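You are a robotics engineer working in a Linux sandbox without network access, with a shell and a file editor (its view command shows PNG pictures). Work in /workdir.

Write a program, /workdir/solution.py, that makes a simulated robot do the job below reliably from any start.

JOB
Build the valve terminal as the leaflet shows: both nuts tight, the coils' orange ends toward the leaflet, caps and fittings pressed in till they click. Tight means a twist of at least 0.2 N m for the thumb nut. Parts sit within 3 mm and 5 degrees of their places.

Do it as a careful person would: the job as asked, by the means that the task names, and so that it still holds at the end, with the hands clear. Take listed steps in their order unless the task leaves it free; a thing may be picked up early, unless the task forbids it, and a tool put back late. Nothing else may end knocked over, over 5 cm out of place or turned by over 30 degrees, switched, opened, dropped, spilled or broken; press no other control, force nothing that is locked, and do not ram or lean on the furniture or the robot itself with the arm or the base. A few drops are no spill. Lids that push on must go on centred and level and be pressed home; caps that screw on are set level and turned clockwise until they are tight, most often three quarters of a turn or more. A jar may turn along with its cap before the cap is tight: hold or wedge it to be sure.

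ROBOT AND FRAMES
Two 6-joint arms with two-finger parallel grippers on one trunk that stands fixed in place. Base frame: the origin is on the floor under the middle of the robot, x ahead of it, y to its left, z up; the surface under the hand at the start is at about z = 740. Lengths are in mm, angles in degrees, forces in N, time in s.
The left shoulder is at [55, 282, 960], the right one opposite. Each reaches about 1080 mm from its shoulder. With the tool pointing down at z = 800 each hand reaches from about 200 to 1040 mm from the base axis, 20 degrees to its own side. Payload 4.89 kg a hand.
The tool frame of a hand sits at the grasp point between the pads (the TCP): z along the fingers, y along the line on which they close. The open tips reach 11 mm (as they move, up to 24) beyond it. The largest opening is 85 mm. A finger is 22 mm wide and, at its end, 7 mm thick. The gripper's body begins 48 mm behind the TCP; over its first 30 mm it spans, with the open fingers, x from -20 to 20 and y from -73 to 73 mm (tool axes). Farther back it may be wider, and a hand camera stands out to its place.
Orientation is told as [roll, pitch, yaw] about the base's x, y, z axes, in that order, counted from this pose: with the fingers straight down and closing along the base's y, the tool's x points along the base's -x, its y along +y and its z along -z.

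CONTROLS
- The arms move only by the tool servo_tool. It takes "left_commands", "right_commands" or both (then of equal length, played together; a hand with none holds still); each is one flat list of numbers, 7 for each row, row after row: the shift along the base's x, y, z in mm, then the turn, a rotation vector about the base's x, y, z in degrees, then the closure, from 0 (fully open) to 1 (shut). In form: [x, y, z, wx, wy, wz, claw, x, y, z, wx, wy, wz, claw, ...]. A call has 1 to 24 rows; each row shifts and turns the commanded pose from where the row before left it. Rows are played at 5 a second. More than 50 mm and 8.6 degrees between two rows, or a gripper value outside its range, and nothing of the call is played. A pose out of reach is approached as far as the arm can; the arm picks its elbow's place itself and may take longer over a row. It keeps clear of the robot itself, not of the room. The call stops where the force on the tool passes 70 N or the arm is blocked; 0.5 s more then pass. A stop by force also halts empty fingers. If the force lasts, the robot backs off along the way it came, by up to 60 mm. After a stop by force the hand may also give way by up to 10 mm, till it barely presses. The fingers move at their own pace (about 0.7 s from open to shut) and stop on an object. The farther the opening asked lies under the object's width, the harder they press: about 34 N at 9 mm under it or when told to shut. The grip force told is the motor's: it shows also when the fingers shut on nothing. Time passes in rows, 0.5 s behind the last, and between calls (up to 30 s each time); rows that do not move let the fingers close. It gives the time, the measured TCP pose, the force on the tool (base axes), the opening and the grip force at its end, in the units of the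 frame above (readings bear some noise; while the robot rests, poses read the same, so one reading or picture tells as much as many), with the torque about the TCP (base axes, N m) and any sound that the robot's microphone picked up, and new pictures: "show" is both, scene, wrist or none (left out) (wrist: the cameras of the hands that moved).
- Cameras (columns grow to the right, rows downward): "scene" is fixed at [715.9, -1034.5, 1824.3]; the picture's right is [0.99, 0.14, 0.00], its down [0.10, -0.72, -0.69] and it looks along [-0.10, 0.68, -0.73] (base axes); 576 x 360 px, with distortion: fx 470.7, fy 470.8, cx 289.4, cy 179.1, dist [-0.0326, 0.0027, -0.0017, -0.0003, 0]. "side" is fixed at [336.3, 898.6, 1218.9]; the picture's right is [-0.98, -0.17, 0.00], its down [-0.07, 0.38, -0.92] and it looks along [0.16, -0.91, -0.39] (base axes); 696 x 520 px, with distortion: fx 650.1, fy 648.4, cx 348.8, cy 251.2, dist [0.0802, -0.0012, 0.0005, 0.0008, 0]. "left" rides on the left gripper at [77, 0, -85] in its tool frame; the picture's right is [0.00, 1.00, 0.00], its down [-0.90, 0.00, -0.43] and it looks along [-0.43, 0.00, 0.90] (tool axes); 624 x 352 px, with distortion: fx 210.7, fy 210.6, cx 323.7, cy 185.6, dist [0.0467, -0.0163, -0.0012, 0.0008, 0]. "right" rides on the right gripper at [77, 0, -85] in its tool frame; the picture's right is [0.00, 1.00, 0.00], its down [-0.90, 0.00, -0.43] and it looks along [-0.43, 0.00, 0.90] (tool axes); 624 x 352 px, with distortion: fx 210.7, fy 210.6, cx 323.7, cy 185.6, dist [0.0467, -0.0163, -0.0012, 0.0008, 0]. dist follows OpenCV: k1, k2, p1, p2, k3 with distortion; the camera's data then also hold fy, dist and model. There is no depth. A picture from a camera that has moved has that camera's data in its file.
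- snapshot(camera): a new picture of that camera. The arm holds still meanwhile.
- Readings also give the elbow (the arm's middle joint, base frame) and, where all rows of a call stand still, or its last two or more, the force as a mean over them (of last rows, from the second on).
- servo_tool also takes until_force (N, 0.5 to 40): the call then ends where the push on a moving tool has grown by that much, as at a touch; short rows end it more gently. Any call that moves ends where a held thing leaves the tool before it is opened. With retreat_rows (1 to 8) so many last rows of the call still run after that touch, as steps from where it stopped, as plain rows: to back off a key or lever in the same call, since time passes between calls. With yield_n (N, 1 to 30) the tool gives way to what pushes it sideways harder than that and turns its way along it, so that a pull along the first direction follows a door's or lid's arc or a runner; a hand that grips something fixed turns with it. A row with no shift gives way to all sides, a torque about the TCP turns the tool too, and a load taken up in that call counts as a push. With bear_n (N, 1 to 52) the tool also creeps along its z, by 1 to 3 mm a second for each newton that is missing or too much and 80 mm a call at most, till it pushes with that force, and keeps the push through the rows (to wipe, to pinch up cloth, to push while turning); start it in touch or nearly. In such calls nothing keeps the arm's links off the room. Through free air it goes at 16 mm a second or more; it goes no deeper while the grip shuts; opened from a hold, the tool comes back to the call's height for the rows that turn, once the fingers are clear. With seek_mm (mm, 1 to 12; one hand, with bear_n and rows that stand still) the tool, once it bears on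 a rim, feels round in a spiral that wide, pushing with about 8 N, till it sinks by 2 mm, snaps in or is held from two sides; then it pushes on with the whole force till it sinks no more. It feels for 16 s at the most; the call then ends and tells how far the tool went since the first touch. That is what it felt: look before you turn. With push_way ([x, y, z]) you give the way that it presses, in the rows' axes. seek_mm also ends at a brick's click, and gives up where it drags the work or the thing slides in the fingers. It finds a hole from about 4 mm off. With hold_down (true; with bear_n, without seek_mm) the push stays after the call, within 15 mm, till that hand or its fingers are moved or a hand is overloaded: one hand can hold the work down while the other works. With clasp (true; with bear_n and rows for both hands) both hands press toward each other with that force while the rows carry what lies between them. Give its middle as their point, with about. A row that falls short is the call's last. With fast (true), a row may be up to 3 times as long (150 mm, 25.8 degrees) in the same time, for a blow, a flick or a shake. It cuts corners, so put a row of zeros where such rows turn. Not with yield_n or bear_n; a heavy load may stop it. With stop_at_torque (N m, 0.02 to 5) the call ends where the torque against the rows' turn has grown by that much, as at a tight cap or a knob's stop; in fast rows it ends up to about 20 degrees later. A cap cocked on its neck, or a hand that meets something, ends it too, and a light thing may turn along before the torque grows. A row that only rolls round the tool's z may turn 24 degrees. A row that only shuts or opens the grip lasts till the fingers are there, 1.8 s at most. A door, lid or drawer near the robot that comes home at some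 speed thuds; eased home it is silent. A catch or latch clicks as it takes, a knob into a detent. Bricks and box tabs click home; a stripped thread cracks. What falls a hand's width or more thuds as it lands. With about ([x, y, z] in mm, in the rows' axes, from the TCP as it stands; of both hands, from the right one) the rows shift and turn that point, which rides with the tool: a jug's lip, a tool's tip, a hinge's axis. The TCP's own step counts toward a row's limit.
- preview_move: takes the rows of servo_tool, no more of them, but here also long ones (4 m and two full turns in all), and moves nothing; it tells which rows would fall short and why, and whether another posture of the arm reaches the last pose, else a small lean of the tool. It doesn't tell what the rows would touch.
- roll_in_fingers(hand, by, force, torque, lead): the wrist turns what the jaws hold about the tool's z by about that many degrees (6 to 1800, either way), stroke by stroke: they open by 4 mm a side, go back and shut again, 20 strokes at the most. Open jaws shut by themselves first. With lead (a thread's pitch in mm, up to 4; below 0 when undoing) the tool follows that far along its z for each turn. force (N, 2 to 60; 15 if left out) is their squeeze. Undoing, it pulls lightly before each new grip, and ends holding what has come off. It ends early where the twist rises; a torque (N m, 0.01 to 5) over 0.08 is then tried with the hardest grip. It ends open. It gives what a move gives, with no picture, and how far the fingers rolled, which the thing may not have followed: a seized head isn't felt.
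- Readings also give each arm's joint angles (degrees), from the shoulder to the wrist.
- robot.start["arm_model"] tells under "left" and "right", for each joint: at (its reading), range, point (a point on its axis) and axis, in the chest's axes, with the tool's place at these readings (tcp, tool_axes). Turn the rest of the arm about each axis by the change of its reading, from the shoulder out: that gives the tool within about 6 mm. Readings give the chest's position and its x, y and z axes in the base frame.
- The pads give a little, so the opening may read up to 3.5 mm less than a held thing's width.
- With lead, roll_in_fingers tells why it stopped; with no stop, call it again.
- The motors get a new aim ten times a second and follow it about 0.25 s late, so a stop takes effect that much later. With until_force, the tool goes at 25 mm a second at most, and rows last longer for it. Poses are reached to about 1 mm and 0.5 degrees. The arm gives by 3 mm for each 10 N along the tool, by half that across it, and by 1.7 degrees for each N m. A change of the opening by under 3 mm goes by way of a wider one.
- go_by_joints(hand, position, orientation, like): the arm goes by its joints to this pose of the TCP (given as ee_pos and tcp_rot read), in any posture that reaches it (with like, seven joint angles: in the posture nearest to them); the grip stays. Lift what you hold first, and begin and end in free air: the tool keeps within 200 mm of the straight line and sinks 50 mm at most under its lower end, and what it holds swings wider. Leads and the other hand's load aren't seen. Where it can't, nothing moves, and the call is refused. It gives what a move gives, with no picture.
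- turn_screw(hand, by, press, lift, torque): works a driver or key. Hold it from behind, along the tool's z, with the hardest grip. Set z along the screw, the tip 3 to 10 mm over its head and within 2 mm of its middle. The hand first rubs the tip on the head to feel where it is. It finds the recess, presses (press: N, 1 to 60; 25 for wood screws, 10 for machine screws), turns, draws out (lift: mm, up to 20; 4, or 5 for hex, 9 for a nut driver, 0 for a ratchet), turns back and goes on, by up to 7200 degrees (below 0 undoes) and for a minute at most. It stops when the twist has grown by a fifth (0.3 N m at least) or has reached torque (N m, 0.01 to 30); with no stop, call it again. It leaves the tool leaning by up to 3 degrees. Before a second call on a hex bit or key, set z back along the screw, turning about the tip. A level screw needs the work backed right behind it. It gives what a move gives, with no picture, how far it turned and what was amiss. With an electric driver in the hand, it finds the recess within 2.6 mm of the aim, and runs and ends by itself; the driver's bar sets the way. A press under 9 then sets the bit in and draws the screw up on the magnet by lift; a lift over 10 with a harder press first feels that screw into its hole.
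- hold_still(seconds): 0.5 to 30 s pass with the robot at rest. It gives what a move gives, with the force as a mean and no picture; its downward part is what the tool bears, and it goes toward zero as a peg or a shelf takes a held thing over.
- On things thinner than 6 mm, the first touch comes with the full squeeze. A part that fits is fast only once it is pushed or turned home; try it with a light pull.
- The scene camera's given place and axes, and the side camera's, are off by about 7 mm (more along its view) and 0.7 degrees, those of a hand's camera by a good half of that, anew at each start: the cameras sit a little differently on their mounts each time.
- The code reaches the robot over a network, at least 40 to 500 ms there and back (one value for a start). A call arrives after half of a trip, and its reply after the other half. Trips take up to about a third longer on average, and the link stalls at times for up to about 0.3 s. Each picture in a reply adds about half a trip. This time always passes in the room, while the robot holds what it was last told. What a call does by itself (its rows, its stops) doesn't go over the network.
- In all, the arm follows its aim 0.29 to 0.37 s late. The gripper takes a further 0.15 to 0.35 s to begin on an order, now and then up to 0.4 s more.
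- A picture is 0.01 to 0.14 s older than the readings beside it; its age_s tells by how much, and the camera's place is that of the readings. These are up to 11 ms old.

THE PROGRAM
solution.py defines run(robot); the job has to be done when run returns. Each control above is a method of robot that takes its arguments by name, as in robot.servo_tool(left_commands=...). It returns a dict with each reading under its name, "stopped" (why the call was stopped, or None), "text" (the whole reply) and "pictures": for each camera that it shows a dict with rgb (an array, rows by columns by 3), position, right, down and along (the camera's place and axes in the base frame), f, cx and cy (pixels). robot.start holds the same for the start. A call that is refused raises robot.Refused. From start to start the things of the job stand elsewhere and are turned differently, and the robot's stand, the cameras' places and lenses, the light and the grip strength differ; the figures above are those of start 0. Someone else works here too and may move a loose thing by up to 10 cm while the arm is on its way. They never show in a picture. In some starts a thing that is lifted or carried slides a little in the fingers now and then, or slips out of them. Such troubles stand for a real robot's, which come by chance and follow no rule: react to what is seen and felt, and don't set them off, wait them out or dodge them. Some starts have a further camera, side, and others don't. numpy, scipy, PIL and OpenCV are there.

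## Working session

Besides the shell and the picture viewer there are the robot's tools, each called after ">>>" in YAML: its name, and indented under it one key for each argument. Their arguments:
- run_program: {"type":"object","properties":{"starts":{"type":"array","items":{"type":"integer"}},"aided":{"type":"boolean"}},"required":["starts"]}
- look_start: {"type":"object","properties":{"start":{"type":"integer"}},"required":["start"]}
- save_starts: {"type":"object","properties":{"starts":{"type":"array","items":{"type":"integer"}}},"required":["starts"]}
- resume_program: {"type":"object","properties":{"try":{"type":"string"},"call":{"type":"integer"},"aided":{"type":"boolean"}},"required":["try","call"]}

Start 0 reads:
clock: 0.0
left_ee_pos: [660.1, 265.0, 1079.6]
left_tcp_rot: [0.0, 0.0, 0.0]
left_force: [1.0, 0.4, -0.1]
left_torque: [0.02, 0.03, 0.02]
left_grip_width: 85.3
left_finger_force: 0.2
left_joint angles: [2.0, 15.8, 0.0, 81.1, 96.9, 90.0, 2.0]
left_elbow: [176.1, 408.2, 1366.8]
right_ee_pos: [595.4, -317.7, 1012.6]
right_tcp_rot: [0.0, 0.0, 0.0]
right_force: [0.0, 0.6, 0.3]
right_torque: [0.01, 0.02, 0.02]
right_grip_width: 85.2
right_finger_force: 0.0
right_joint angles: [-3.4, 7.7, 0.0, 101.1, 108.8, 90.0, -3.4]
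right_elbow: [119.7, -414.3, 1378.6]
chest position: [-0.1, 0.1, 959.9]
chest axes: [[1.0, 0.0, 0.0], [0.0, 1.0, 0.0], [0.0, 0.0, 1.0]]
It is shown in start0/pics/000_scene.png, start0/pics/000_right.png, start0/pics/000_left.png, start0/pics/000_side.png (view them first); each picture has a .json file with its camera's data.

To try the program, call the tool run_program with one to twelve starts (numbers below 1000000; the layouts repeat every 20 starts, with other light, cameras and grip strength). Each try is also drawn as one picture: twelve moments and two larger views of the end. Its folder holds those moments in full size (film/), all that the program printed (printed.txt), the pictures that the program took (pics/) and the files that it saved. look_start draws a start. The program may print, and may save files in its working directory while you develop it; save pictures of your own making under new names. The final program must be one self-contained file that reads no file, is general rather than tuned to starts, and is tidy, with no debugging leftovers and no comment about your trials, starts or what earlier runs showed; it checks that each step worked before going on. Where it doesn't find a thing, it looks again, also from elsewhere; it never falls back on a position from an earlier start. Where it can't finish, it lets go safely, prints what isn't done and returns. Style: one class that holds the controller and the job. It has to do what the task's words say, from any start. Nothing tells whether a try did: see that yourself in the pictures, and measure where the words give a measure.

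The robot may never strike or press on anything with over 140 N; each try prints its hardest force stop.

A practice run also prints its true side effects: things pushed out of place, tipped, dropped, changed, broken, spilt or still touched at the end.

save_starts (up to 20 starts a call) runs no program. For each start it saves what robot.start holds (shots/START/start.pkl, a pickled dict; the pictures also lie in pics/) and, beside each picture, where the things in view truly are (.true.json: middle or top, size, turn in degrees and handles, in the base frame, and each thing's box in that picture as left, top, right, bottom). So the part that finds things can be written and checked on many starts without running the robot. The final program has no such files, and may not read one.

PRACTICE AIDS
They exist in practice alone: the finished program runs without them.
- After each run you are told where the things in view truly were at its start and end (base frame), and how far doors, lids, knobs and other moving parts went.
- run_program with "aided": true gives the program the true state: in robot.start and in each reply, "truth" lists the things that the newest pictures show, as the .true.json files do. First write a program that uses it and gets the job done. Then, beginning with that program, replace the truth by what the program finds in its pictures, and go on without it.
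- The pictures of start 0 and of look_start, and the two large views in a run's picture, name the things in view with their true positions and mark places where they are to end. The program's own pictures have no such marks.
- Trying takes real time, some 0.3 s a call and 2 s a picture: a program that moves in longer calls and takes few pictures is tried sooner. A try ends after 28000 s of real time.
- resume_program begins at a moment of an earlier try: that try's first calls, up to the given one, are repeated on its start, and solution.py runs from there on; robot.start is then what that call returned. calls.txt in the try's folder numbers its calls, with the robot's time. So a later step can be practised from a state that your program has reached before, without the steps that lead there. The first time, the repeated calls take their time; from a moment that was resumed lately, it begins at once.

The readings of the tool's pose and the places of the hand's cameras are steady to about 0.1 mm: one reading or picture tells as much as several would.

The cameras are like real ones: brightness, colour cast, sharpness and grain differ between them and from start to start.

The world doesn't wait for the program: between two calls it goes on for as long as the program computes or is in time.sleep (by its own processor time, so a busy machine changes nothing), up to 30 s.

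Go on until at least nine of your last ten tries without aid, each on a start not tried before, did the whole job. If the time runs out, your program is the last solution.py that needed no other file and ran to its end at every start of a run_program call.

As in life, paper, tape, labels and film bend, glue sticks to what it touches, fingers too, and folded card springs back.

```bash
cd /workdir; ls -laR . | head -60; nproc; free -g; python3 -c "import cv2, scipy, numpy; print(cv2.__version__, scipy.__version__, numpy.__version__)"
```

```text
.:
total 16
drwxr-xr-x  4 agent agent 4096 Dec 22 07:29 .
drwxr-xr-x 22 root  root  4096 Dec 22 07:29 ..
drwxr-xr-x  2 agent agent 4096 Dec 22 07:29 pics
drwxr-xr-x  3 agent agent 4096 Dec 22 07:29 start0

./pics:
total 8
drwxr-xr-x 2 agent agent 4096 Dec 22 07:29 .
drwxr-xr-x 4 agent agent 4096 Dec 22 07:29 ..

./start0:
total 12
drwxr-xr-x 3 agent agent 4096 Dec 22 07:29 .
drwxr-xr-x 4 agent agent 4096 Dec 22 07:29 ..
drwxr-xr-x 2 agent agent 4096 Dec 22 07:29 pics

./start0/pics:
total 1336
drwxr-xr-x 2 agent agent   4096 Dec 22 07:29 .
drwxr-xr-x 3 agent agent   4096 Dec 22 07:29 ..
-rw-r--r-- 1 agent agent    271 Jan  1  1970 000_left.json
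-rw-r--r-- 1 agent agent 278606 Jan  1  1970 000_left.png
-rw-r--r-- 1 agent agent    273 Jan  1  1970 000_right.json
-rw-r--r-- 1 agent agent 297055 Jan  1  1970 000_right.png
-rw-r--r-- 1 agent agent    276 Jan  1  1970 000_scene.json
-rw-r--r-- 1 agent agent 294311 Jan  1  1970 000_scene.png
-rw-r--r-- 1 agent agent    275 Jan  1  1970 000_side.json
-rw-r--r-- 1 agent agent 464924 Jan  1  1970 000_side.png
2
               total        used        free      shared  buff/cache   available
Mem:               3           0           3           0           0           3
Swap:              0           0           0
4.12.0 1.16.1 2.3.5
```

View /workdir/start0/pics/000_scene.png

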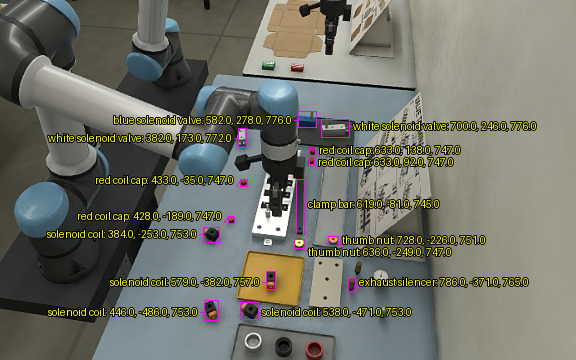

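View /workdir/start0/pics/000_right.png

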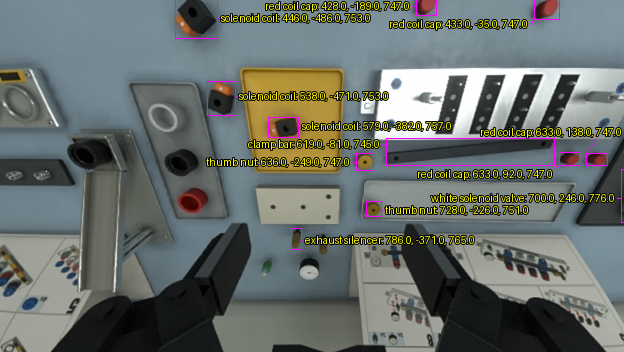

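View /workdir/start0/pics/000_left.png

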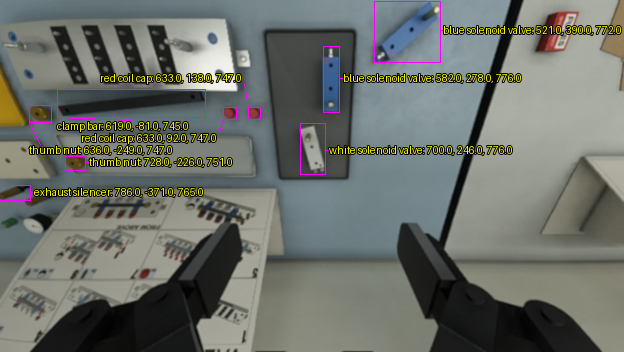

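View /workdir/start0/pics/000_side.png

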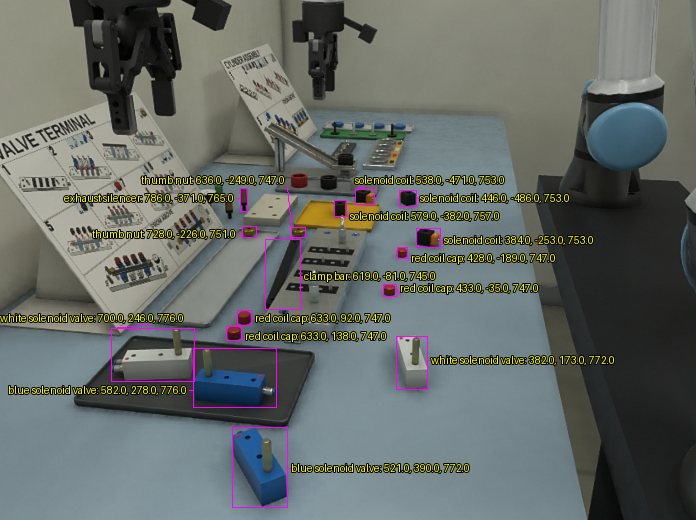

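>>> save_starts:
  starts: [0,1,2,3,4,5,6,7,8,9,10,11,12,13,14,15,16,17,18,19]

```text
shots/0: start.pkl, pics/000_scene.true.json, pics/000_right.true.json, pics/000_left.true.json, pics/000_side.true.json
shots/1: start.pkl, pics/000_scene.true.json, pics/000_right.true.json, pics/000_left.true.json, pics/000_side.true.json
shots/2: start.pkl, pics/000_scene.true.json, pics/000_right.true.json, pics/000_left.true.json, pics/000_side.true.json
shots/3: start.pkl, pics/000_scene.true.json, pics/000_right.true.json, pics/000_left.true.json, pics/000_side.true.json
shots/4: start.pkl, pics/000_scene.true.json, pics/000_right.true.json, pics/000_left.true.json, pics/000_side.true.json
shots/5: start.pkl, pics/000_scene.true.json, pics/000_right.true.json, pics/000_left.true.json, pics/000_side.true.json
shots/6: start.pkl, pics/000_scene.true.json, pics/000_right.true.json, pics/000_left.true.json, pics/000_side.true.json
shots/7: start.pkl, pics/000_scene.true.json, pics/000_right.true.json, pics/000_left.true.json, pics/000_side.true.json
shots/8: start.pkl, pics/000_scene.true.json, pics/000_right.true.json, pics/000_left.true.json, pics/000_side.true.json
shots/9: start.pkl, pics/000_scene.true.json, pics/000_right.true.json, pics/000_left.true.json, pics/000_side.true.json
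shots/10: start.pkl, pics/000_scene.true.json, pics/000_right.true.json, pics/000_left.true.json, pics/000_side.true.json
shots/11: start.pkl, pics/000_scene.true.json, pics/000_right.true.json, pics/000_left.true.json, pics/000_side.true.json
shots/12: start.pkl, pics/000_scene.true.json, pics/000_right.true.json, pics/000_left.true.json, pics/000_side.true.json
shots/13: start.pkl, pics/000_scene.true.json, pics/000_right.true.json, pics/000_left.true.json, pics/000_side.true.json
shots/14: start.pkl, pics/000_scene.true.json, pics/000_right.true.json, pics/000_left.true.json, pics/000_side.true.json
shots/15: start.pkl, pics/000_scene.true.json, pics/000_right.true.json, pics/000_left.true.json, pics/000_side.true.json
shots/16: start.pkl, pics/000_scene.true.json, pics/000_right.true.json, pics/000_left.true.json, pics/000_side.true.json
shots/17: start.pkl, pics/000_scene.true.json, pics/000_right.true.json, pics/000_left.true.json, pics/000_side.true.json
shots/18: start.pkl, pics/000_scene.true.json, pics/000_right.true.json, pics/000_left.true.json, pics/000_side.true.json
shots/19: start.pkl, pics/000_scene.true.json, pics/000_right.true.json, pics/000_left.true.json, pics/000_side.true.json
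```

```bash
cd /workdir; cat start0/pics/*.json; ls -R shots | head -40; pip list 2>/dev/null
```

```text
{"position": [583.0, 264.2, 1164.3], "right": [-0.001, 1.0, 0.0003], "down": [0.9025, 0.0007, 0.4308], "along": [0.4308, 0.0007, -0.9025], "f": 210.7, "cx": 323.7, "cy": 185.6, "fy": 210.6, "dist": [0.0467, -0.0163, -0.0012, 0.0008, 0], "model": "radial", "age_s": 0.046}{"position": [518.5, -316.7, 1097.2], "right": [-0.0006, 1.0, 0.0001], "down": [0.9023, 0.0005, 0.4309], "along": [0.4309, 0.0003, -0.9023], "f": 210.7, "cx": 323.7, "cy": 185.6, "fy": 210.6, "dist": [0.0467, -0.0163, -0.0012, 0.0008, 0], "model": "radial", "age_s": 0.041}{"position": [715.9, -1034.5, 1824.3], "right": [0.9899, 0.142, 0.0], "down": [0.1031, -0.7183, -0.6881], "along": [-0.0977, 0.6811, -0.7256], "f": 470.7, "cx": 289.4, "cy": 179.1, "fy": 470.8, "dist": [-0.0326, 0.0027, -0.0017, -0.0003, 0], "model": "radial", "age_s": 0.018}{"position": [336.3, 898.6, 1218.9], "right": [-0.9848, -0.1734, 0.0], "down": [-0.0677, 0.3842, -0.9208], "along": [0.1597, -0.9068, -0.3901], "f": 650.1, "cx": 348.8, "cy": 251.2, "fy": 648.4, "dist": [0.0802, -0.0012, 0.0005, 0.0008, 0], "model": "radial", "age_s": 0.035}shots:
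0
1
10
11
12
13
14
15
16
17
18
19
2
3
4
5
6
7
8
9

shots/0:
pics
start.pkl

shots/0/pics:
000_left.json
000_left.png
000_left.true.json
000_right.json
000_right.png
000_right.true.json
000_scene.json
000_scene.png
000_scene.true.json
000_side.json
000_side.png
000_side.true.json
```

```bash
cd /workdir; mkdir -p tmp; cat > tmp/mont.py <<'E'
import sys, cv2, numpy as np
def mont(files, out, cols=2, scale=1.0, crop=None):
    ims=[]
    for f in files:
        im=cv2.imread(f) if isinstance(f,str) else f
        if crop: im=im[crop[1]:crop[3],crop[0]:crop[2]]
        if scale!=1: im=cv2.resize(im,None,fx=scale,fy=scale,interpolation=cv2.INTER_CUBIC if scale>1 else cv2.INTER_AREA)
        ims.append(im)
    h=max(i.shape[0] for i in ims); w=max(i.shape[1] for i in ims)
    rows=(len(ims)+cols-1)//cols
    M=np.zeros((rows*h,cols*w,3),np.uint8)
    for k,i in enumerate(ims):
        M[k//cols*h:k//cols*h+i.shape[0],k%cols*w:k%cols*w+i.shape[1]]=i
    cv2.imwrite(out,M)
if __name__=='__main__':
    import argparse
    a=argparse.ArgumentParser(); a.add_argument('files',nargs='+'); a.add_argument('-o',default='/workdir/tmp/m.png'); a.add_argument('-c',type=int,default=2); a.add_argument('-s',type=float,default=1); a.add_argument('-r',type=int,nargs=4)
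    x=a.parse_args(); mont(x.files,x.o,x.c,x.s,x.r)
E
python3 tmp/mont.py shots/0/pics/000_side.png -c 1 -s 2.5 -r 0 60 480 420 -o tmp/a.png
python3 tmp/mont.py shots/{1,2,3,4,5,6,7,8,9}/pics/000_scene.png -c 3 -o tmp/b.png
python3 - <<'E'
import json,glob,collections
for s in range(20):
    th={}
    for f in glob.glob(f'shots/{s}/pics/*.true.json'):
        for t in json.load(open(f))['things']:
            th[(t['name'],tuple(t['centre']))]=t
    c=collections.Counter(k[0] for k in th)
    print(s,dict(c))
E
```

```text
0 {'blue solenoid valve': 2, 'solenoid coil': 4, 'white solenoid valve': 2, 'clamp bar': 1, 'red coil cap': 4, 'thumb nut': 2, 'exhaust silencer': 1}
1 {'blue solenoid valve': 2, 'solenoid coil': 4, 'white solenoid valve': 2, 'clamp bar': 1, 'red coil cap': 4, 'thumb nut': 2, 'exhaust silencer': 1}
2 {'blue solenoid valve': 2, 'solenoid coil': 4, 'white solenoid valve': 2, 'clamp bar': 1, 'red coil cap': 4, 'thumb nut': 2, 'exhaust silencer': 1}
3 {'blue solenoid valve': 2, 'solenoid coil': 4, 'white solenoid valve': 2, 'clamp bar': 1, 'red coil cap': 4, 'thumb nut': 2, 'exhaust silencer': 1}
4 {'blue solenoid valve': 2, 'solenoid coil': 4, 'white solenoid valve': 2, 'clamp bar': 1, 'red coil cap': 4, 'thumb nut': 2, 'exhaust silencer': 1}
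5 {'blue solenoid valve': 2, 'solenoid coil': 4, 'white solenoid valve': 2, 'clamp bar': 1, 'red coil cap': 4, 'thumb nut': 2, 'exhaust silencer': 1}
6 {'blue solenoid valve': 2, 'solenoid coil': 4, 'white solenoid valve': 2, 'clamp bar': 1, 'red coil cap': 4, 'thumb nut': 2, 'exhaust silencer': 1}
7 {'blue solenoid valve': 2, 'solenoid coil': 4, 'white solenoid valve': 2, 'clamp bar': 1, 'red coil cap': 4, 'thumb nut': 2, 'exhaust silencer': 1}
8 {'blue solenoid valve': 2, 'solenoid coil': 4, 'white solenoid valve': 2, 'clamp bar': 1, 'red coil cap': 4, 'thumb nut': 2, 'exhaust silencer': 1}
9 {'blue solenoid valve': 2, 'solenoid coil': 4, 'white solenoid valve': 2, 'clamp bar': 1, 'red coil cap': 4, 'thumb nut': 2, 'exhaust silencer': 1}
10 {'blue solenoid valve': 2, 'solenoid coil': 4, 'white solenoid valve': 2, 'clamp bar': 1, 'red coil cap': 4, 'thumb nut': 2, 'exhaust silencer': 1}
11 {'blue solenoid valve': 2, 'solenoid coil': 4, 'white solenoid valve': 2, 'clamp bar': 1, 'red coil cap': 4, 'thumb nut': 2, 'exhaust silencer': 1}
12 {'blue solenoid valve': 2, 'solenoid coil': 4, 'white solenoid valve': 2, 'clamp bar': 1, 'red coil cap': 4, 'thumb nut': 2, 'exhaust silencer': 1}
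13 {'blue solenoid valve': 2, 'solenoid coil': 4, 'white solenoid valve': 2, 'clamp bar': 1, 'red coil cap': 4, 'thumb nut': 2, 'exhaust silencer': 1}
14 {'blue solenoid valve': 2, 'solenoid coil': 4, 'white solenoid valve': 2, 'clamp bar': 1, 'red coil cap': 4, 'thumb nut': 2, 'exhaust silencer': 1}
15 {'blue solenoid valve': 2, 'solenoid coil': 4, 'white solenoid valve': 2, 'clamp bar': 1, 'red coil cap': 4, 'thumb nut': 2, 'exhaust silencer': 1}
16 {'blue solenoid valve': 2, 'solenoid coil': 4, 'white solenoid valve': 2, 'clamp bar': 1, 'red coil cap': 4, 'thumb nut': 2, 'exhaust silencer': 1}
17 {'blue solenoid valve': 2, 'solenoid coil': 4, 'white solenoid valve': 2, 'clamp bar': 1, 'red coil cap': 4, 'thumb nut': 2, 'exhaust silencer': 1}
18 {'blue solenoid valve': 2, 'solenoid coil': 4, 'white solenoid valve': 2, 'clamp bar': 1, 'red coil cap': 4, 'thumb nut': 2, 'exhaust silencer': 1}
19 {'blue solenoid valve': 2, 'solenoid coil': 4, 'white solenoid valve': 2, 'clamp bar': 1, 'red coil cap': 4, 'thumb nut': 2, 'exhaust silencer': 1}
```

View /workdir/tmp/a.png

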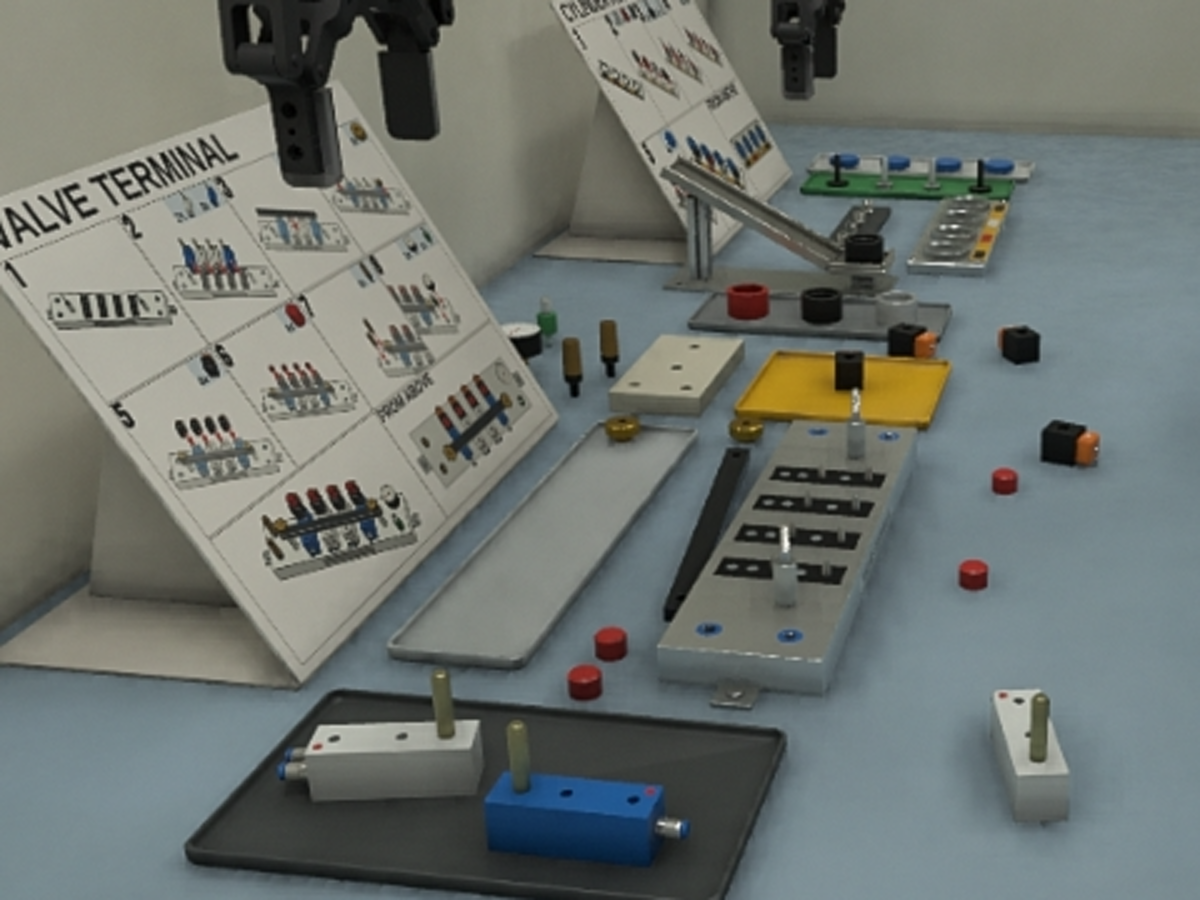

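View /workdir/tmp/b.png

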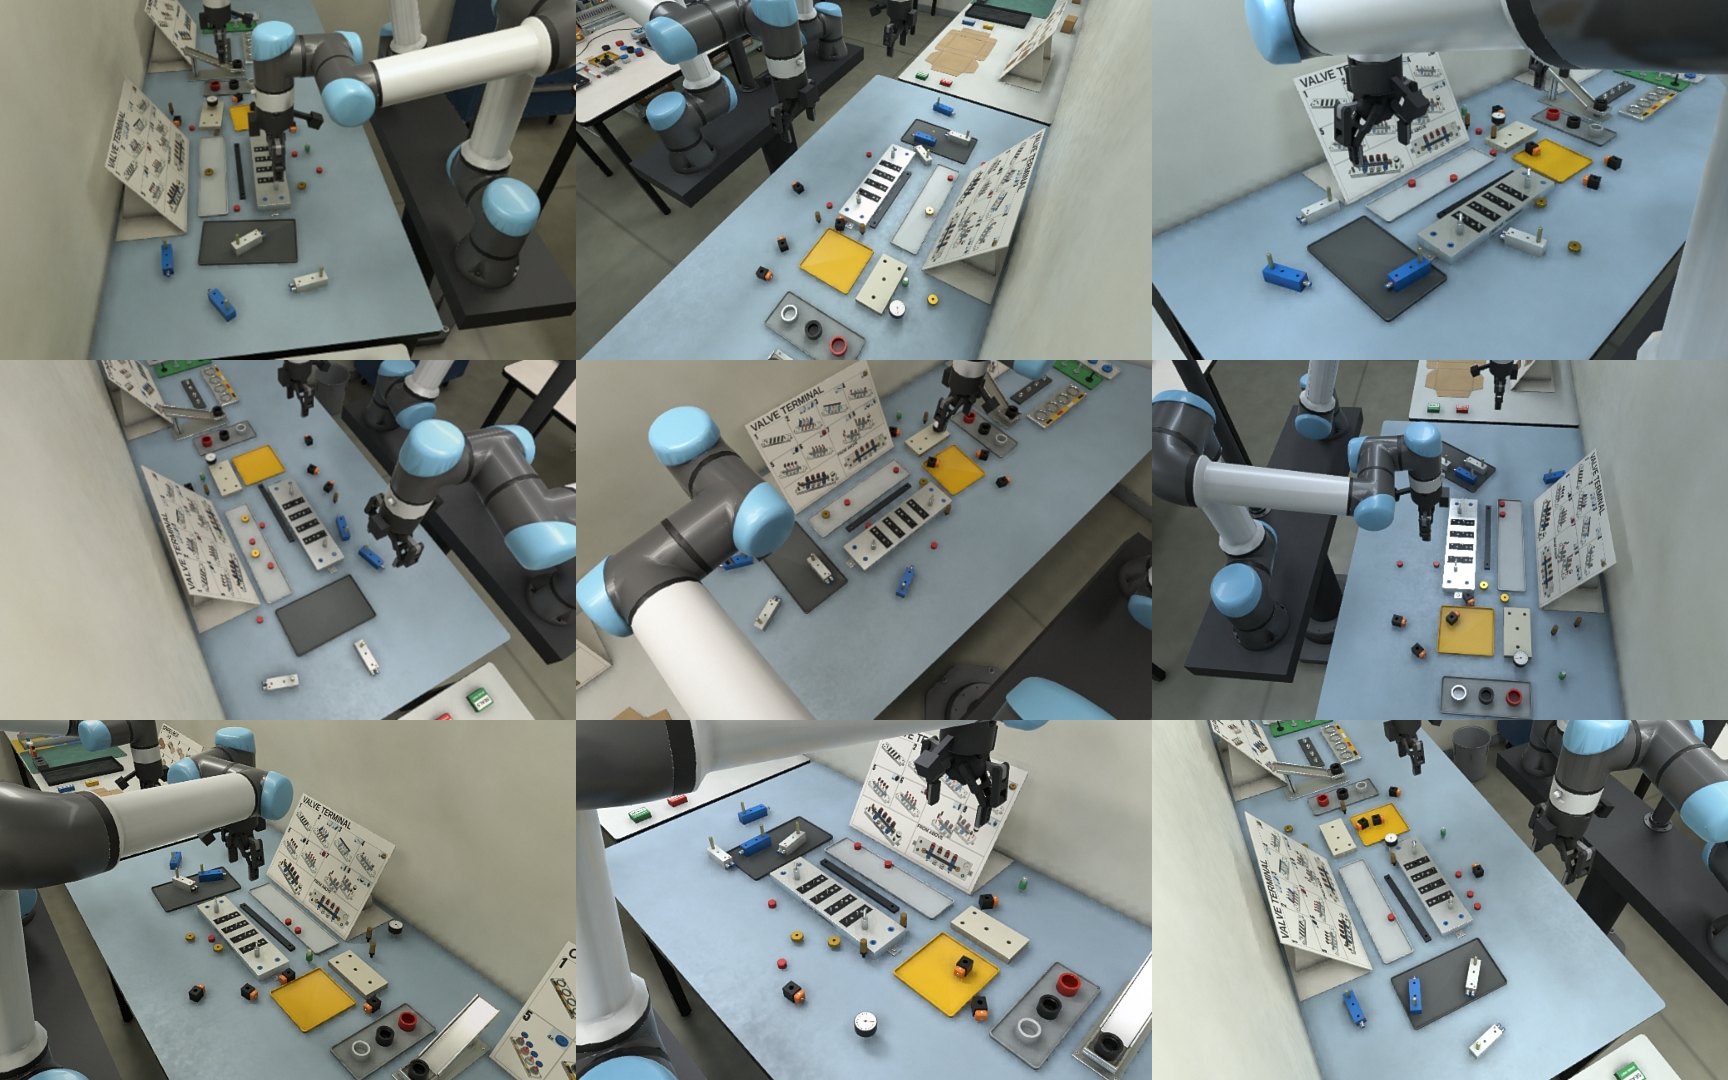

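```bash
cd /workdir; python3 - <<'E'
import json,glob,collections,pickle
for s in range(20):
    th={}
    for f in glob.glob(f'shots/{s}/pics/*.true.json'):
        for t in json.load(open(f))['things']:
            th[(t['name'],tuple(t['centre']))]=t
    st=pickle.load(open(f'shots/{s}/start.pkl','rb'))
    print(s,st['left_ee_pos'],st['right_ee_pos'],st['left_tcp_rot'],st['chest position'],list(st['pictures']), st['pictures']['left']['f'],st['pictures']['right']['f'],st['pictures']['left']['rgb'].shape)
    print('   ',' '.join(f"{k[0].split()[0][0]+k[0].split()[-1][:3]}({t['centre'][0]:.0f},{t['centre'][1]:.0f},{t['foot_top_z'][0]:.0f}|{t['yaw']:.0f}{'T%d'%t['tilt'] if t['tilt'] else ''})" for k,t in sorted(th.items())))
E
```

```text
0 [660.1, 265.0, 1079.6] [595.4, -317.7, 1012.6] [0.0, 0.0, 0.0] [-0.1, 0.1, 959.9] ['scene', 'right', 'left', 'side'] 210.7 210.7 (352, 624, 3)
    bval(521,390,740|39) bval(582,278,744|-90) cbar(619,-81,740|-84) esil(786,-371,740|-48) rcap(428,-189,740|-126) rcap(433,-35,740|-33) rcap(633,92,740|-11) rcap(633,138,740|161) scoi(384,-253,740|72) scoi(446,-486,740|-146) scoi(538,-471,740|66) scoi(579,-382,744|-171) tnut(636,-249,740|-180) tnut(728,-226,744|-147) wval(382,173,740|15) wval(700,246,744|103)
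1 [553.5, 296.1, 1074.1] [659.2, -232.9, 1060.3] [0.0, 0.0, 0.0] [0.0, 0.1, 960.0] ['scene', 'right', 'left', 'side'] 210.7 210.7 (352, 624, 3)
    bval(707,420,740|33) bval(840,279,740|-174) cbar(640,-64,740|-88) esil(708,-264,734|126T71) rcap(391,-28,740|90) rcap(458,-117,740|-152) rcap(655,105,740|-3) rcap(794,-304,740|-94) scoi(446,-253,740|0) scoi(564,-391,744|66) scoi(629,-464,740|-51) scoi(846,-341,740|-4) tnut(456,38,740|138) tnut(734,-55,744|126) wval(490,389,740|100) wval(628,242,744|-61)
2 [547.6, 119.5, 1076.4] [524.6, -351.9, 1076.5] [0.0, 0.0, 0.0] [0.1, -0.0, 960.2] ['scene', 'right', 'left', 'side'] 210.7 210.7 (352, 624, 3)
    bval(689,110,744|-88) bval(689,324,740|83) cbar(712,-194,740|90) esil(697,-357,740|-38) rcap(547,-58,740|96) rcap(554,-322,740|-135) rcap(846,-23,744|-73) rcap(927,99,740|-132) scoi(421,-317,740|79) scoi(518,-507,740|54) scoi(538,-605,740|-82) scoi(624,-365,740|24T11) tnut(839,-189,744|-93) tnut(956,-441,740|-157) wval(717,32,740|-126) wval(798,178,744|-90)
3 [558.3, 223.0, 1027.1] [524.2, -198.2, 1030.7] [0.0, 0.0, 0.0] [-0.1, 0.1, 960.0] ['scene', 'right', 'left', 'side'] 210.7 210.7 (352, 624, 3)
    bval(530,208,744|175) bval(683,366,740|-65) cbar(613,-98,740|-92) esil(745,-310,744|-90) rcap(694,-95,744|-127) rcap(705,-261,740|124) rcap(750,-8,744|91) rcap(811,-326,740|-34) scoi(445,-320,740|-74) scoi(452,-439,740|-96) scoi(631,-339,744|77) scoi(843,-457,740|74) tnut(352,-90,740|94) tnut(486,-165,740|-164) wval(435,-24,740|105) wval(813,214,740|176)
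4 [538.0, 157.3, 1092.7] [468.0, -370.5, 1042.7] [0.0, 0.0, 0.1] [-0.2, 0.1, 960.1] ['scene', 'right', 'left', 'side'] 210.7 210.7 (352, 624, 3)
    bval(421,60,740|-163) bval(444,-83,740|-16) cbar(613,-244,740|-91) esil(793,-421,740|-61) rcap(677,-212,740|162) rcap(716,-64,744|24) rcap(732,-168,744|-51) rcap(816,76,740|-111) scoi(353,-488,740|177) scoi(397,-251,740|115) scoi(411,-343,740|33) scoi(851,-470,740|-94) tnut(718,-258,744|84) tnut(740,-121,744|-27) wval(602,306,740|180) wval(838,257,740|72)
5 [667.5, 338.1, 1101.6] [684.4, -254.1, 1028.1] [0.0, 0.0, 0.0] [0.2, 0.2, 959.9] ['scene', 'right', 'left', 'side'] 210.7 210.7 (352, 624, 3)
    bval(503,49,740|25) bval(861,383,740|155) cbar(739,-60,740|-90) esil(585,-201,740|51) rcap(531,-92,740|-130) rcap(707,13,740|-164) rcap(808,-194,744|-99) rcap(814,10,744|165) scoi(546,-428,740|158) scoi(666,-460,740|-58) scoi(748,-306,744|123) scoi(935,-302,740|131) tnut(716,-229,740|162) tnut(819,89,744|71) wval(674,394,740|25) wval(682,212,744|-90)
6 [693.8, 359.0, 1009.3] [514.5, -222.2, 1051.1] [0.0, 0.0, 0.0] [-0.0, -0.0, 959.9] ['scene', 'right', 'left', 'side'] 210.7 210.7 (352, 624, 3)
    bval(595,240,744|-123) bval(929,257,740|110) cbar(684,-22,740|-90) esil(944,-331,740|134) rcap(408,-152,740|-50) rcap(523,-147,740|165) rcap(731,116,744|52) rcap(733,70,744|52) scoi(433,-355,740|-102) scoi(500,-444,740|-130) scoi(588,-333,744|-40) scoi(631,-266,740|-149) tnut(675,-216,740|91) tnut(738,-256,740|79) wval(497,304,744|-123) wval(631,296,744|-123)
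7 [523.3, 369.9, 1029.2] [553.8, -86.4, 1060.9] [0.0, 0.0, 0.0] [0.0, 0.1, 960.1] ['scene', 'right', 'left', 'side'] 210.7 210.7 (352, 624, 3)
    bval(614,525,740|146) bval(670,353,744|68) cbar(685,39,740|-87) esil(889,-180,740|-163) rcap(525,75,740|30) rcap(746,12,744|-173) rcap(747,-36,744|156) rcap(794,297,740|-119) scoi(401,-95,740|-61) scoi(507,-169,740|-162) scoi(613,-176,740|99) scoi(727,-370,740|94) tnut(477,112,740|113) tnut(520,25,740|95) wval(575,357,744|23) wval(809,471,740|159)
8 [661.1, 301.9, 1070.8] [642.5, -375.5, 1096.2] [0.0, 0.0, 0.0] [0.2, -0.1, 959.8] ['scene', 'right', 'left', 'side'] 210.7 210.7 (352, 624, 3)
    bval(593,201,744|-89) bval(689,339,740|86) cbar(688,-94,740|-90) esil(654,-274,740|109) rcap(407,-169,740|-22) rcap(499,-8,740|154) rcap(792,14,744|-45) rcap(793,-97,744|75) scoi(377,-249,740|-173) scoi(597,-516,740|135) scoi(651,-437,744|97) scoi(854,-358,740|-128) tnut(474,-133,740|47) tnut(520,-200,740|-131) wval(504,220,740|1) wval(668,138,744|-76)
9 [535.0, 167.0, 1114.8] [597.0, -351.0, 1031.5] [0.0, 0.0, 0.1] [-0.0, 0.1, 959.9] ['scene', 'right', 'left', 'side'] 210.7 210.7 (352, 624, 3)
    bval(832,138,744|-22) bval(975,106,740|-178) cbar(739,-117,740|93) esil(762,-573,740|-130) rcap(551,-149,740|-131) rcap(557,-69,740|54) rcap(561,-21,740|-158) rcap(793,-100,744|21) scoi(496,-133,740|177) scoi(569,-580,740|49) scoi(677,-474,744|79) scoi(733,-478,744|-73) tnut(934,-478,740|-96) tnut(955,-583,740|-180) wval(686,167,744|141) wval(733,315,740|-76)
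10 [655.9, 297.3, 1039.4] [502.2, -249.0, 1116.9] [0.0, 0.0, 0.0] [-0.0, 0.0, 960.0] ['scene', 'right', 'left', 'side'] 210.7 210.7 (352, 624, 3)
    bval(604,217,744|90) bval(730,154,744|137) cbar(666,-101,740|-94) esil(365,-396,740|-114) rcap(439,-16,740|29) rcap(678,61,740|47) rcap(781,-207,744|-106) rcap(892,161,740|-154) scoi(445,-187,740|0) scoi(597,-402,744|120) scoi(661,-395,744|34) scoi(677,-459,744|-119) tnut(370,-143,740|-169) tnut(595,-328,740|-146) wval(404,77,740|63) wval(563,371,740|97)
11 [495.1, 332.0, 1018.6] [538.0, -157.7, 1027.6] [0.0, 0.0, 0.0] [-0.1, -0.0, 959.9] ['scene', 'right', 'left', 'side'] 210.7 210.7 (352, 624, 3)
    bval(711,448,740|-92) bval(784,249,744|-90) cbar(739,-10,740|-90) esil(891,-311,740|-4) rcap(471,2,740|-13) rcap(708,49,740|88) rcap(931,325,740|-69) rcap(957,280,740|-82) scoi(482,-293,740|81) scoi(486,-71,740|-25) scoi(664,-296,744|100) scoi(730,-180,740|101) tnut(831,146,744|131) tnut(864,-32,745|-177) wval(661,320,744|94) wval(859,375,740|85)
12 [632.8, 333.2, 1084.5] [524.6, -196.5, 1117.8] [0.0, 0.0, 0.0] [-0.1, 0.1, 960.0] ['scene', 'right', 'left', 'side'] 210.7 210.7 (352, 624, 3)
    bval(544,382,740|-81) bval(643,384,740|149) cbar(686,-93,740|-88) esil(525,-245,736|69T92) rcap(502,138,740|-18) rcap(742,-78,744|28) rcap(776,-163,744|-78) rcap(840,-310,740|-178) scoi(408,-214,740|91) scoi(492,-295,740|21) scoi(527,-36,740|-99) scoi(908,-357,740|90) tnut(523,-125,740|107) tnut(661,93,740|-32) wval(708,222,744|-98) wval(905,328,740|-159)
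13 [643.6, 342.5, 1012.3] [570.8, -239.7, 1009.4] [0.0, 0.0, 0.0] [0.2, 0.1, 960.1] ['scene', 'right', 'left', 'side'] 210.7 210.7 (352, 624, 3)
    bval(623,399,740|-18) bval(692,239,744|-42) cbar(738,-65,740|-89) esil(707,-139,740|-169) rcap(723,138,740|-12) rcap(729,-234,740|-30) rcap(829,68,744|26) rcap(895,172,740|-6) scoi(482,-283,740|-99) scoi(543,-144,740|108) scoi(554,-69,740|155) scoi(692,-467,740|78) tnut(495,-36,740|98) tnut(928,-355,740|-133) wval(791,388,740|3) wval(964,231,740|63)
14 [508.8, 235.2, 1056.3] [683.9, -236.5, 1027.8] [0.0, 0.0, 0.0] [-0.0, -0.0, 960.1] ['scene', 'right', 'left', 'side'] 210.7 210.7 (352, 624, 3)
    bval(433,34,740|-68) bval(569,439,740|133) cbar(673,-10,740|-89) esil(534,-155,740|-4) rcap(554,187,740|-145) rcap(664,151,740|-46) rcap(778,1,744|121) rcap(791,-186,744|176) scoi(414,-195,740|0) scoi(441,-334,740|-87) scoi(496,-85,740|11) scoi(622,-368,744|17) tnut(787,-38,744|174) tnut(914,-304,740|-24) wval(638,324,744|176) wval(775,418,740|147)
15 [550.5, 106.1, 1028.2] [606.7, -433.2, 1051.6] [0.0, 0.0, 0.0] [-0.1, 0.1, 960.0] ['scene', 'right', 'left', 'side'] 210.7 210.7 (352, 624, 3)
    bval(532,282,740|-97) bval(608,127,744|178) cbar(632,-189,740|-92) esil(819,-510,740|60) rcap(475,-98,740|117) rcap(640,-4,740|-8) rcap(712,-266,744|111) rcap(730,-303,744|14) scoi(440,-520,740|10) scoi(506,-367,740|-37) scoi(570,-408,744|97) scoi(607,-569,740|-113) tnut(361,-152,740|-9) tnut(667,-356,740|-102) wval(449,-49,740|-81) wval(707,107,744|20)
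16 [649.9, 401.9, 1034.2] [623.7, -171.5, 1088.3] [0.0, 0.0, 0.0] [0.0, 0.0, 960.0] ['scene', 'right', 'left', 'side'] 210.7 210.7 (352, 624, 3)
    bval(640,398,740|-65) bval(749,215,744|-89) cbar(687,-68,740|-94) esil(641,-475,740|17) rcap(508,50,740|39) rcap(691,123,740|171) rcap(743,-64,744|-7) rcap(748,417,740|6) scoi(411,-253,740|117) scoi(507,-168,740|127) scoi(637,-394,744|127) scoi(954,-332,740|45) tnut(677,-238,740|-21) tnut(751,-17,744|-43) wval(681,275,744|61) wval(869,246,740|71)
17 [660.3, 295.2, 1018.4] [537.6, -258.5, 1052.8] [0.0, 0.0, 0.0] [-0.0, 0.1, 960.0] ['scene', 'right', 'left', 'side'] 210.7 210.7 (352, 624, 3)
    bval(706,150,744|-94) bval(728,321,740|110) cbar(675,-89,740|-87) esil(929,-381,740|-170) rcap(511,307,740|-142) rcap(537,4,740|150) rcap(688,-268,740|153) rcap(834,138,740|-156) scoi(408,-378,740|-17) scoi(487,-92,740|-11) scoi(500,-254,740|-18) scoi(664,-473,744|-91) tnut(732,-84,743|166T4) tnut(788,-308,740|93) wval(458,-11,740|-121) wval(589,191,744|-46)
18 [552.6, 460.2, 1016.4] [598.0, -69.7, 1010.4] [0.0, 0.0, 0.0] [0.2, -0.0, 960.0] ['scene', 'right', 'left', 'side'] 210.7 210.7 (352, 624, 3)
    bval(391,338,740|-150) bval(604,373,744|-112) cbar(631,61,740|-96) esil(434,-134,740|-148) rcap(393,141,740|-95) rcap(438,141,740|-152) rcap(490,47,740|-20) rcap(718,139,744|-111) scoi(373,-170,740|36) scoi(374,-244,740|-175) scoi(412,61,740|-19) scoi(638,-114,740|98) tnut(615,-372,740|175) tnut(713,238,737|71T13) wval(582,312,744|-90) wval(794,475,740|-93)
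19 [629.1, 200.7, 1104.9] [539.6, -256.2, 1036.0] [0.0, 0.0, 0.0] [0.0, -0.1, 959.9] ['scene', 'right', 'left', 'side'] 210.7 210.7 (352, 624, 3)
    bval(662,331,740|88) bval(806,324,740|54) cbar(676,-119,740|-88) esil(866,-402,740|-40) rcap(457,-107,740|-51) rcap(493,53,740|22) rcap(650,-303,740|123) rcap(773,-44,744|-156) scoi(429,-456,740|30) scoi(453,-209,740|66) scoi(493,-398,740|-103) scoi(677,-429,744|-104) tnut(779,-183,744|-152) tnut(797,-303,736|120T21) wval(629,159,744|-91) wval(656,229,744|-70)
```

>>> look_start:
  start: 8

```text
clock: 0.0
left_ee_pos: [661.1, 301.9, 1070.8]
left_tcp_rot: [0.0, 0.0, 0.0]
left_force: [0.5, -0.1, -0.2]
left_torque: [0.05, 0.01, 0.01]
left_grip_width: 85.4
left_finger_force: 0.0
left_joint angles: [-1.5, 15.0, 0.0, 83.4, 98.5, 90.0, -1.5]
left_elbow: [170.2, 416.5, 1370.4]
right_ee_pos: [642.5, -375.5, 1096.2]
right_tcp_rot: [-0.1, 0.0, 0.1]
right_force: [0.4, 0.2, 0.1]
right_torque: [0.02, 0.01, 0.01]
right_grip_width: 85.3
right_finger_force: 0.2
right_joint angles: [-8.9, 10.6, 0.0, 85.2, 95.9, 90.1, -8.9]
right_elbow: [137.5, -422.3, 1379.5]
chest position: [0.2, -0.1, 959.8]
chest axes: [[1.0, 0.0004, 0.0], [-0.0004, 1.0, 0.0], [0.0, 0.0, 1.0]]
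pictures: runs/002_start8/pics/000_scene.png, runs/002_start8/pics/000_right.png, runs/002_start8/pics/000_left.png, runs/002_start8/pics/000_side.png
```

View /workdir/runs/002_start8/pics/000_scene.png

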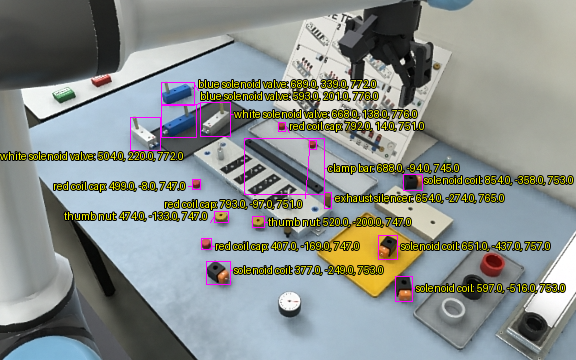

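```bash
cd /workdir; python3 tmp/mont.py shots/{10,11,12,13,14,15,16,17,18,19}/pics/000_scene.png -c 3 -o tmp/b.png;  python3 tmp/mont.py shots/{1,2,6,12,18,19}/pics/000_{left,right}.png -c 3 -o tmp/a.png
```

```text
(no output)
```

View /workdir/tmp/a.png

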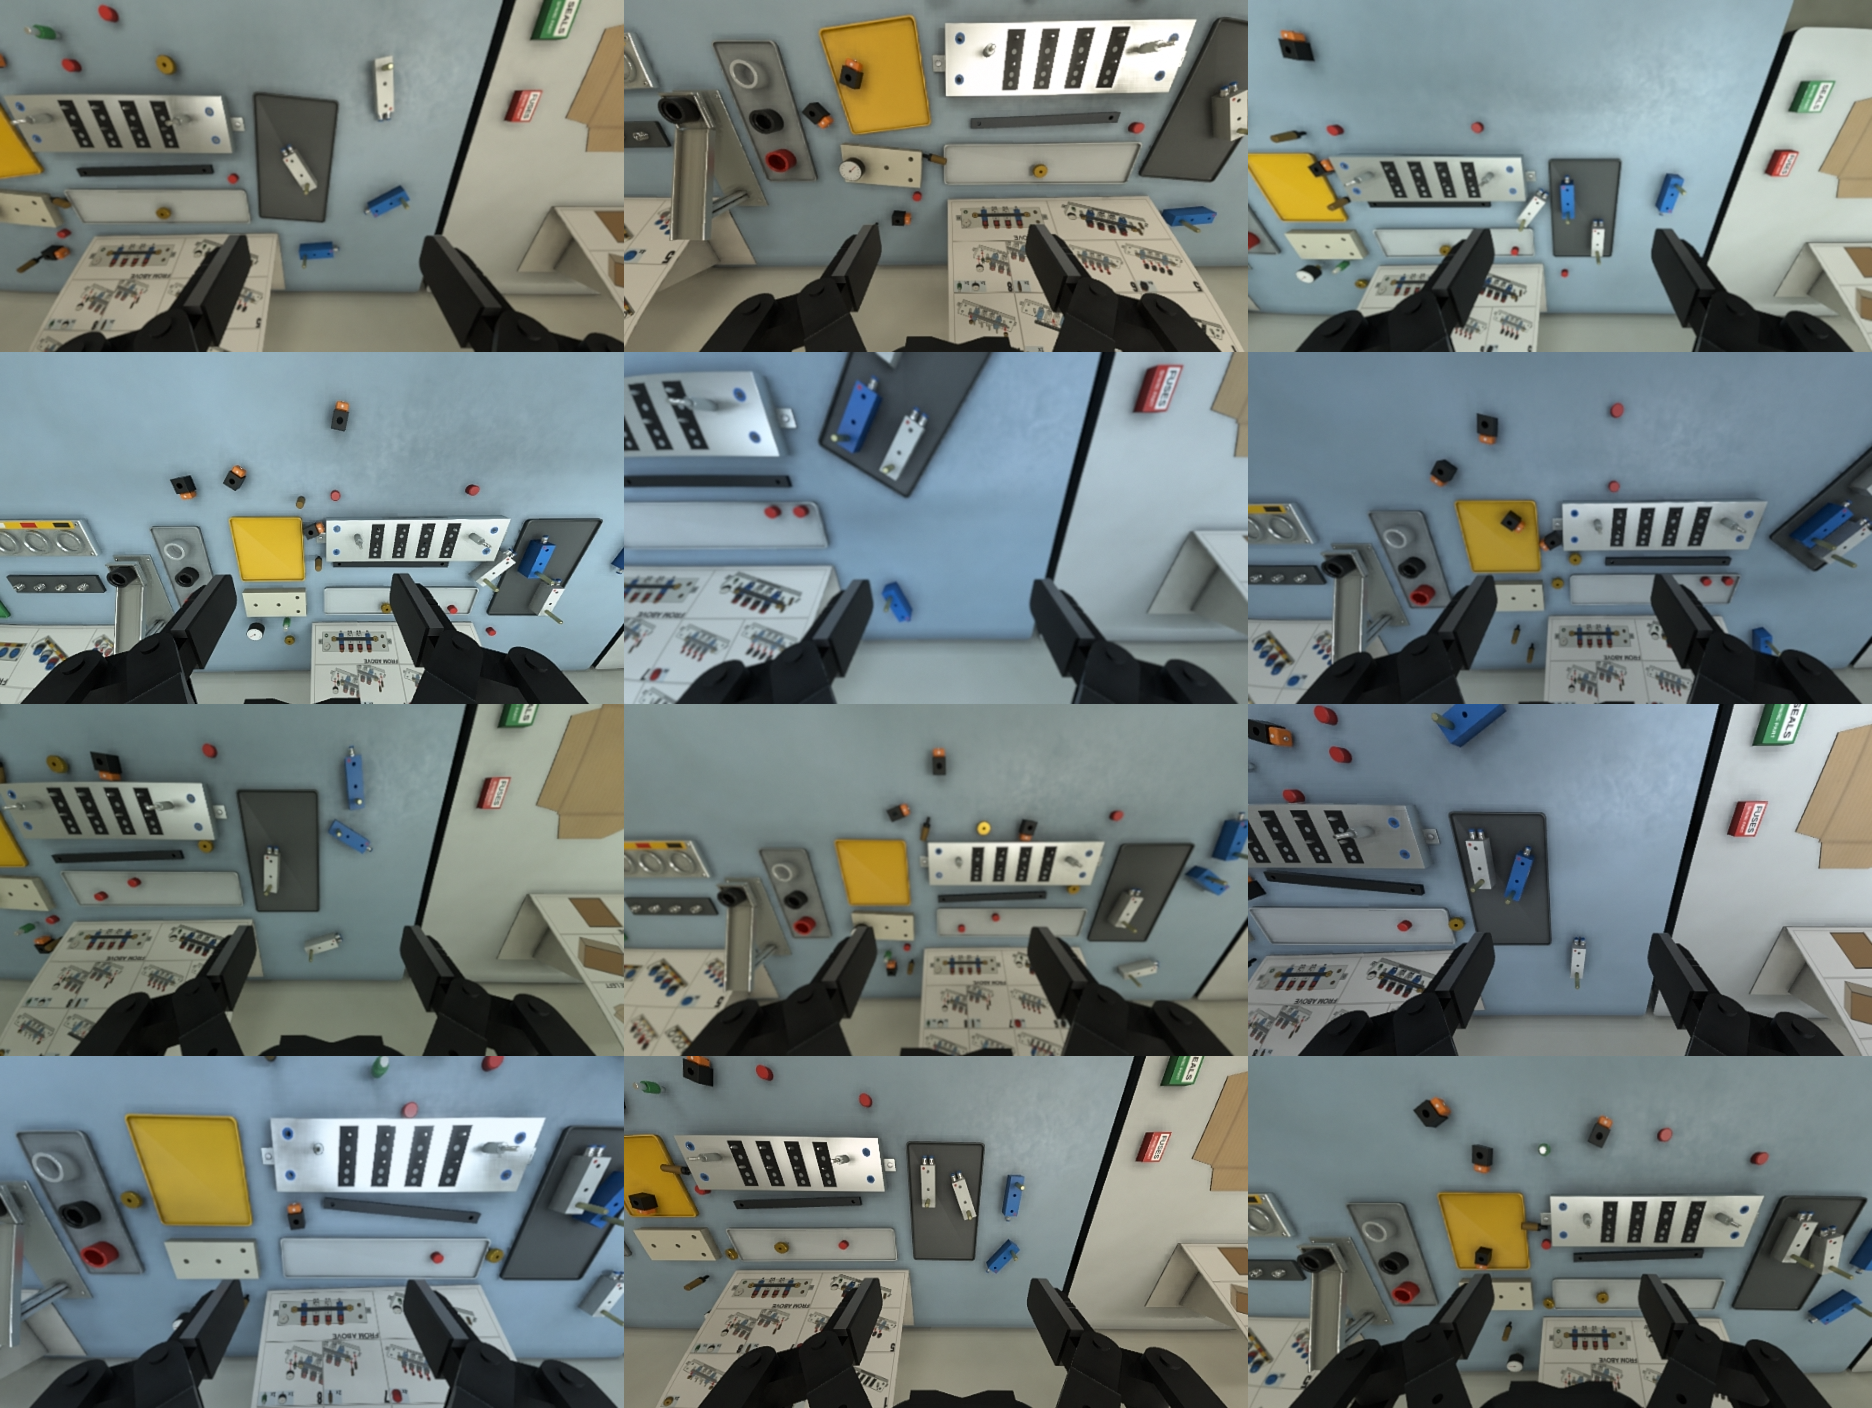

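```bash
cd /workdir; mkdir -p dev; cat > dev/base.py <<'E'
import time, os, json, pickle
import numpy as np, cv2
from scipy.spatial.transform import Rotation as Rot
R0 = np.diag([-1.0, 1.0, -1.0])
def rpy(r=0, p=0, y=0):
    return Rot.from_euler('xyz', [r, p, y], degrees=True).as_matrix() @ R0
class B:
    def __init__(s, robot):
        s.r = robot; s.last = robot.start
        s.claw = {h: float(np.clip(1 - robot.start[h + '_grip_width'] / 85.3, 0, 1)) for h in ('left', 'right')}
        s.n = 0
    def pose(s, h):
        return np.array(s.last[h + '_ee_pos']), rpy(*s.last[h + '_tcp_rot'])
    def rep(s, h, tag=''):
        l = s.last
        print(tag, h, 't=%.1f' % l['clock'], l[h + '_ee_pos'], l[h + '_tcp_rot'], 'F', l[h + '_force'], 'T', l[h + '_torque'], 'w', l[h + '_grip_width'], l[h + '_finger_force'], 'stop:', l['stopped'])
    def servo(s, h, rows, **kw):
        s.last = s.r.servo_tool(**{h + '_commands': [float(v) for r in rows for v in r]}, **kw)
        s.claw[h] = rows[-1][6]
        return s.last
    def move(s, h, p=None, R=None, claw=None, step=45, rstep=8, still=0, **kw):
        p0, Ra = s.pose(h)
        p = p0 if p is None else np.array(p, float); R = Ra if R is None else R
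        claw = s.claw[h] if claw is None else claw
        d = p - p0; w = Rot.from_matrix(R @ Ra.T).as_rotvec(degrees=True)
        n = int(max(1, np.ceil(np.linalg.norm(d) / step), np.ceil(np.linalg.norm(w) / rstep)))
        rows = [[*(d / n), *(w / n), claw]] * n + [[0, 0, 0, 0, 0, 0, claw]] * still
        while rows:
            k = dict(kw)
            if len(rows) > 24: k.pop('show', None)
            s.servo(h, rows[:24], **k); rows = rows[24:]
            if s.last['stopped']: break
        return s.last
    def snap(s, c):
        o = s.r.snapshot(camera=c)
        return o['pictures'][c]
E
cat dev/base.py > solution.py; cat >> solution.py <<'E'
def run(robot):
    b = B(robot)
    print(os.getcwd(), os.listdir('.'), os.cpu_count(), [a for a in dir(robot) if not a.startswith('_')])
    h = 'right'
    t=time.time()
    b.move('left', [500, 400, 1100]); b.rep('left'); print(b.last['text']); print(time.time()-t)
    R = rpy(0, -34.5, 0)
    def camat(c, R): return np.array(c) - R @ np.array([77, 0, -85.])
    n = np.array([-.866, 0, .5]); u = np.array([.5, 0, .866]); o = np.array([797, -55, 742.])
    b.move(h, camat(o + 190 * u + 260 * n, R), R, show='wrist'); b.rep(h); print(b.last['text']); print(time.time()-t); print(b.last.keys())
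    for v, y in ((230, -100), (230, 100), (120, 100), (120, -100)):
        b.move(h, camat(o + v * u + 175 * n + [0, y, 0], R), R, show='wrist'); b.rep(h); print(time.time()-t)
    b.move(h, [620, -200, 980], rpy())
    for p in ([560, -60, 900], [540, -180, 850], [540, -60, 850], [540, 60, 850], [780, -400, 860], [560, -420, 830], [600, -250, 830]):
        b.move(h, p, rpy(), show='wrist'); b.rep(h)
    b.move(h, [560, -420, 1000])
    b.move('left', [600, 270, 860], show='wrist'); b.rep('left')
    o = robot.snapshot(camera='left'); print(o['text'], o.keys()); print(time.time()-t)
E
```

```text
(no output)
```

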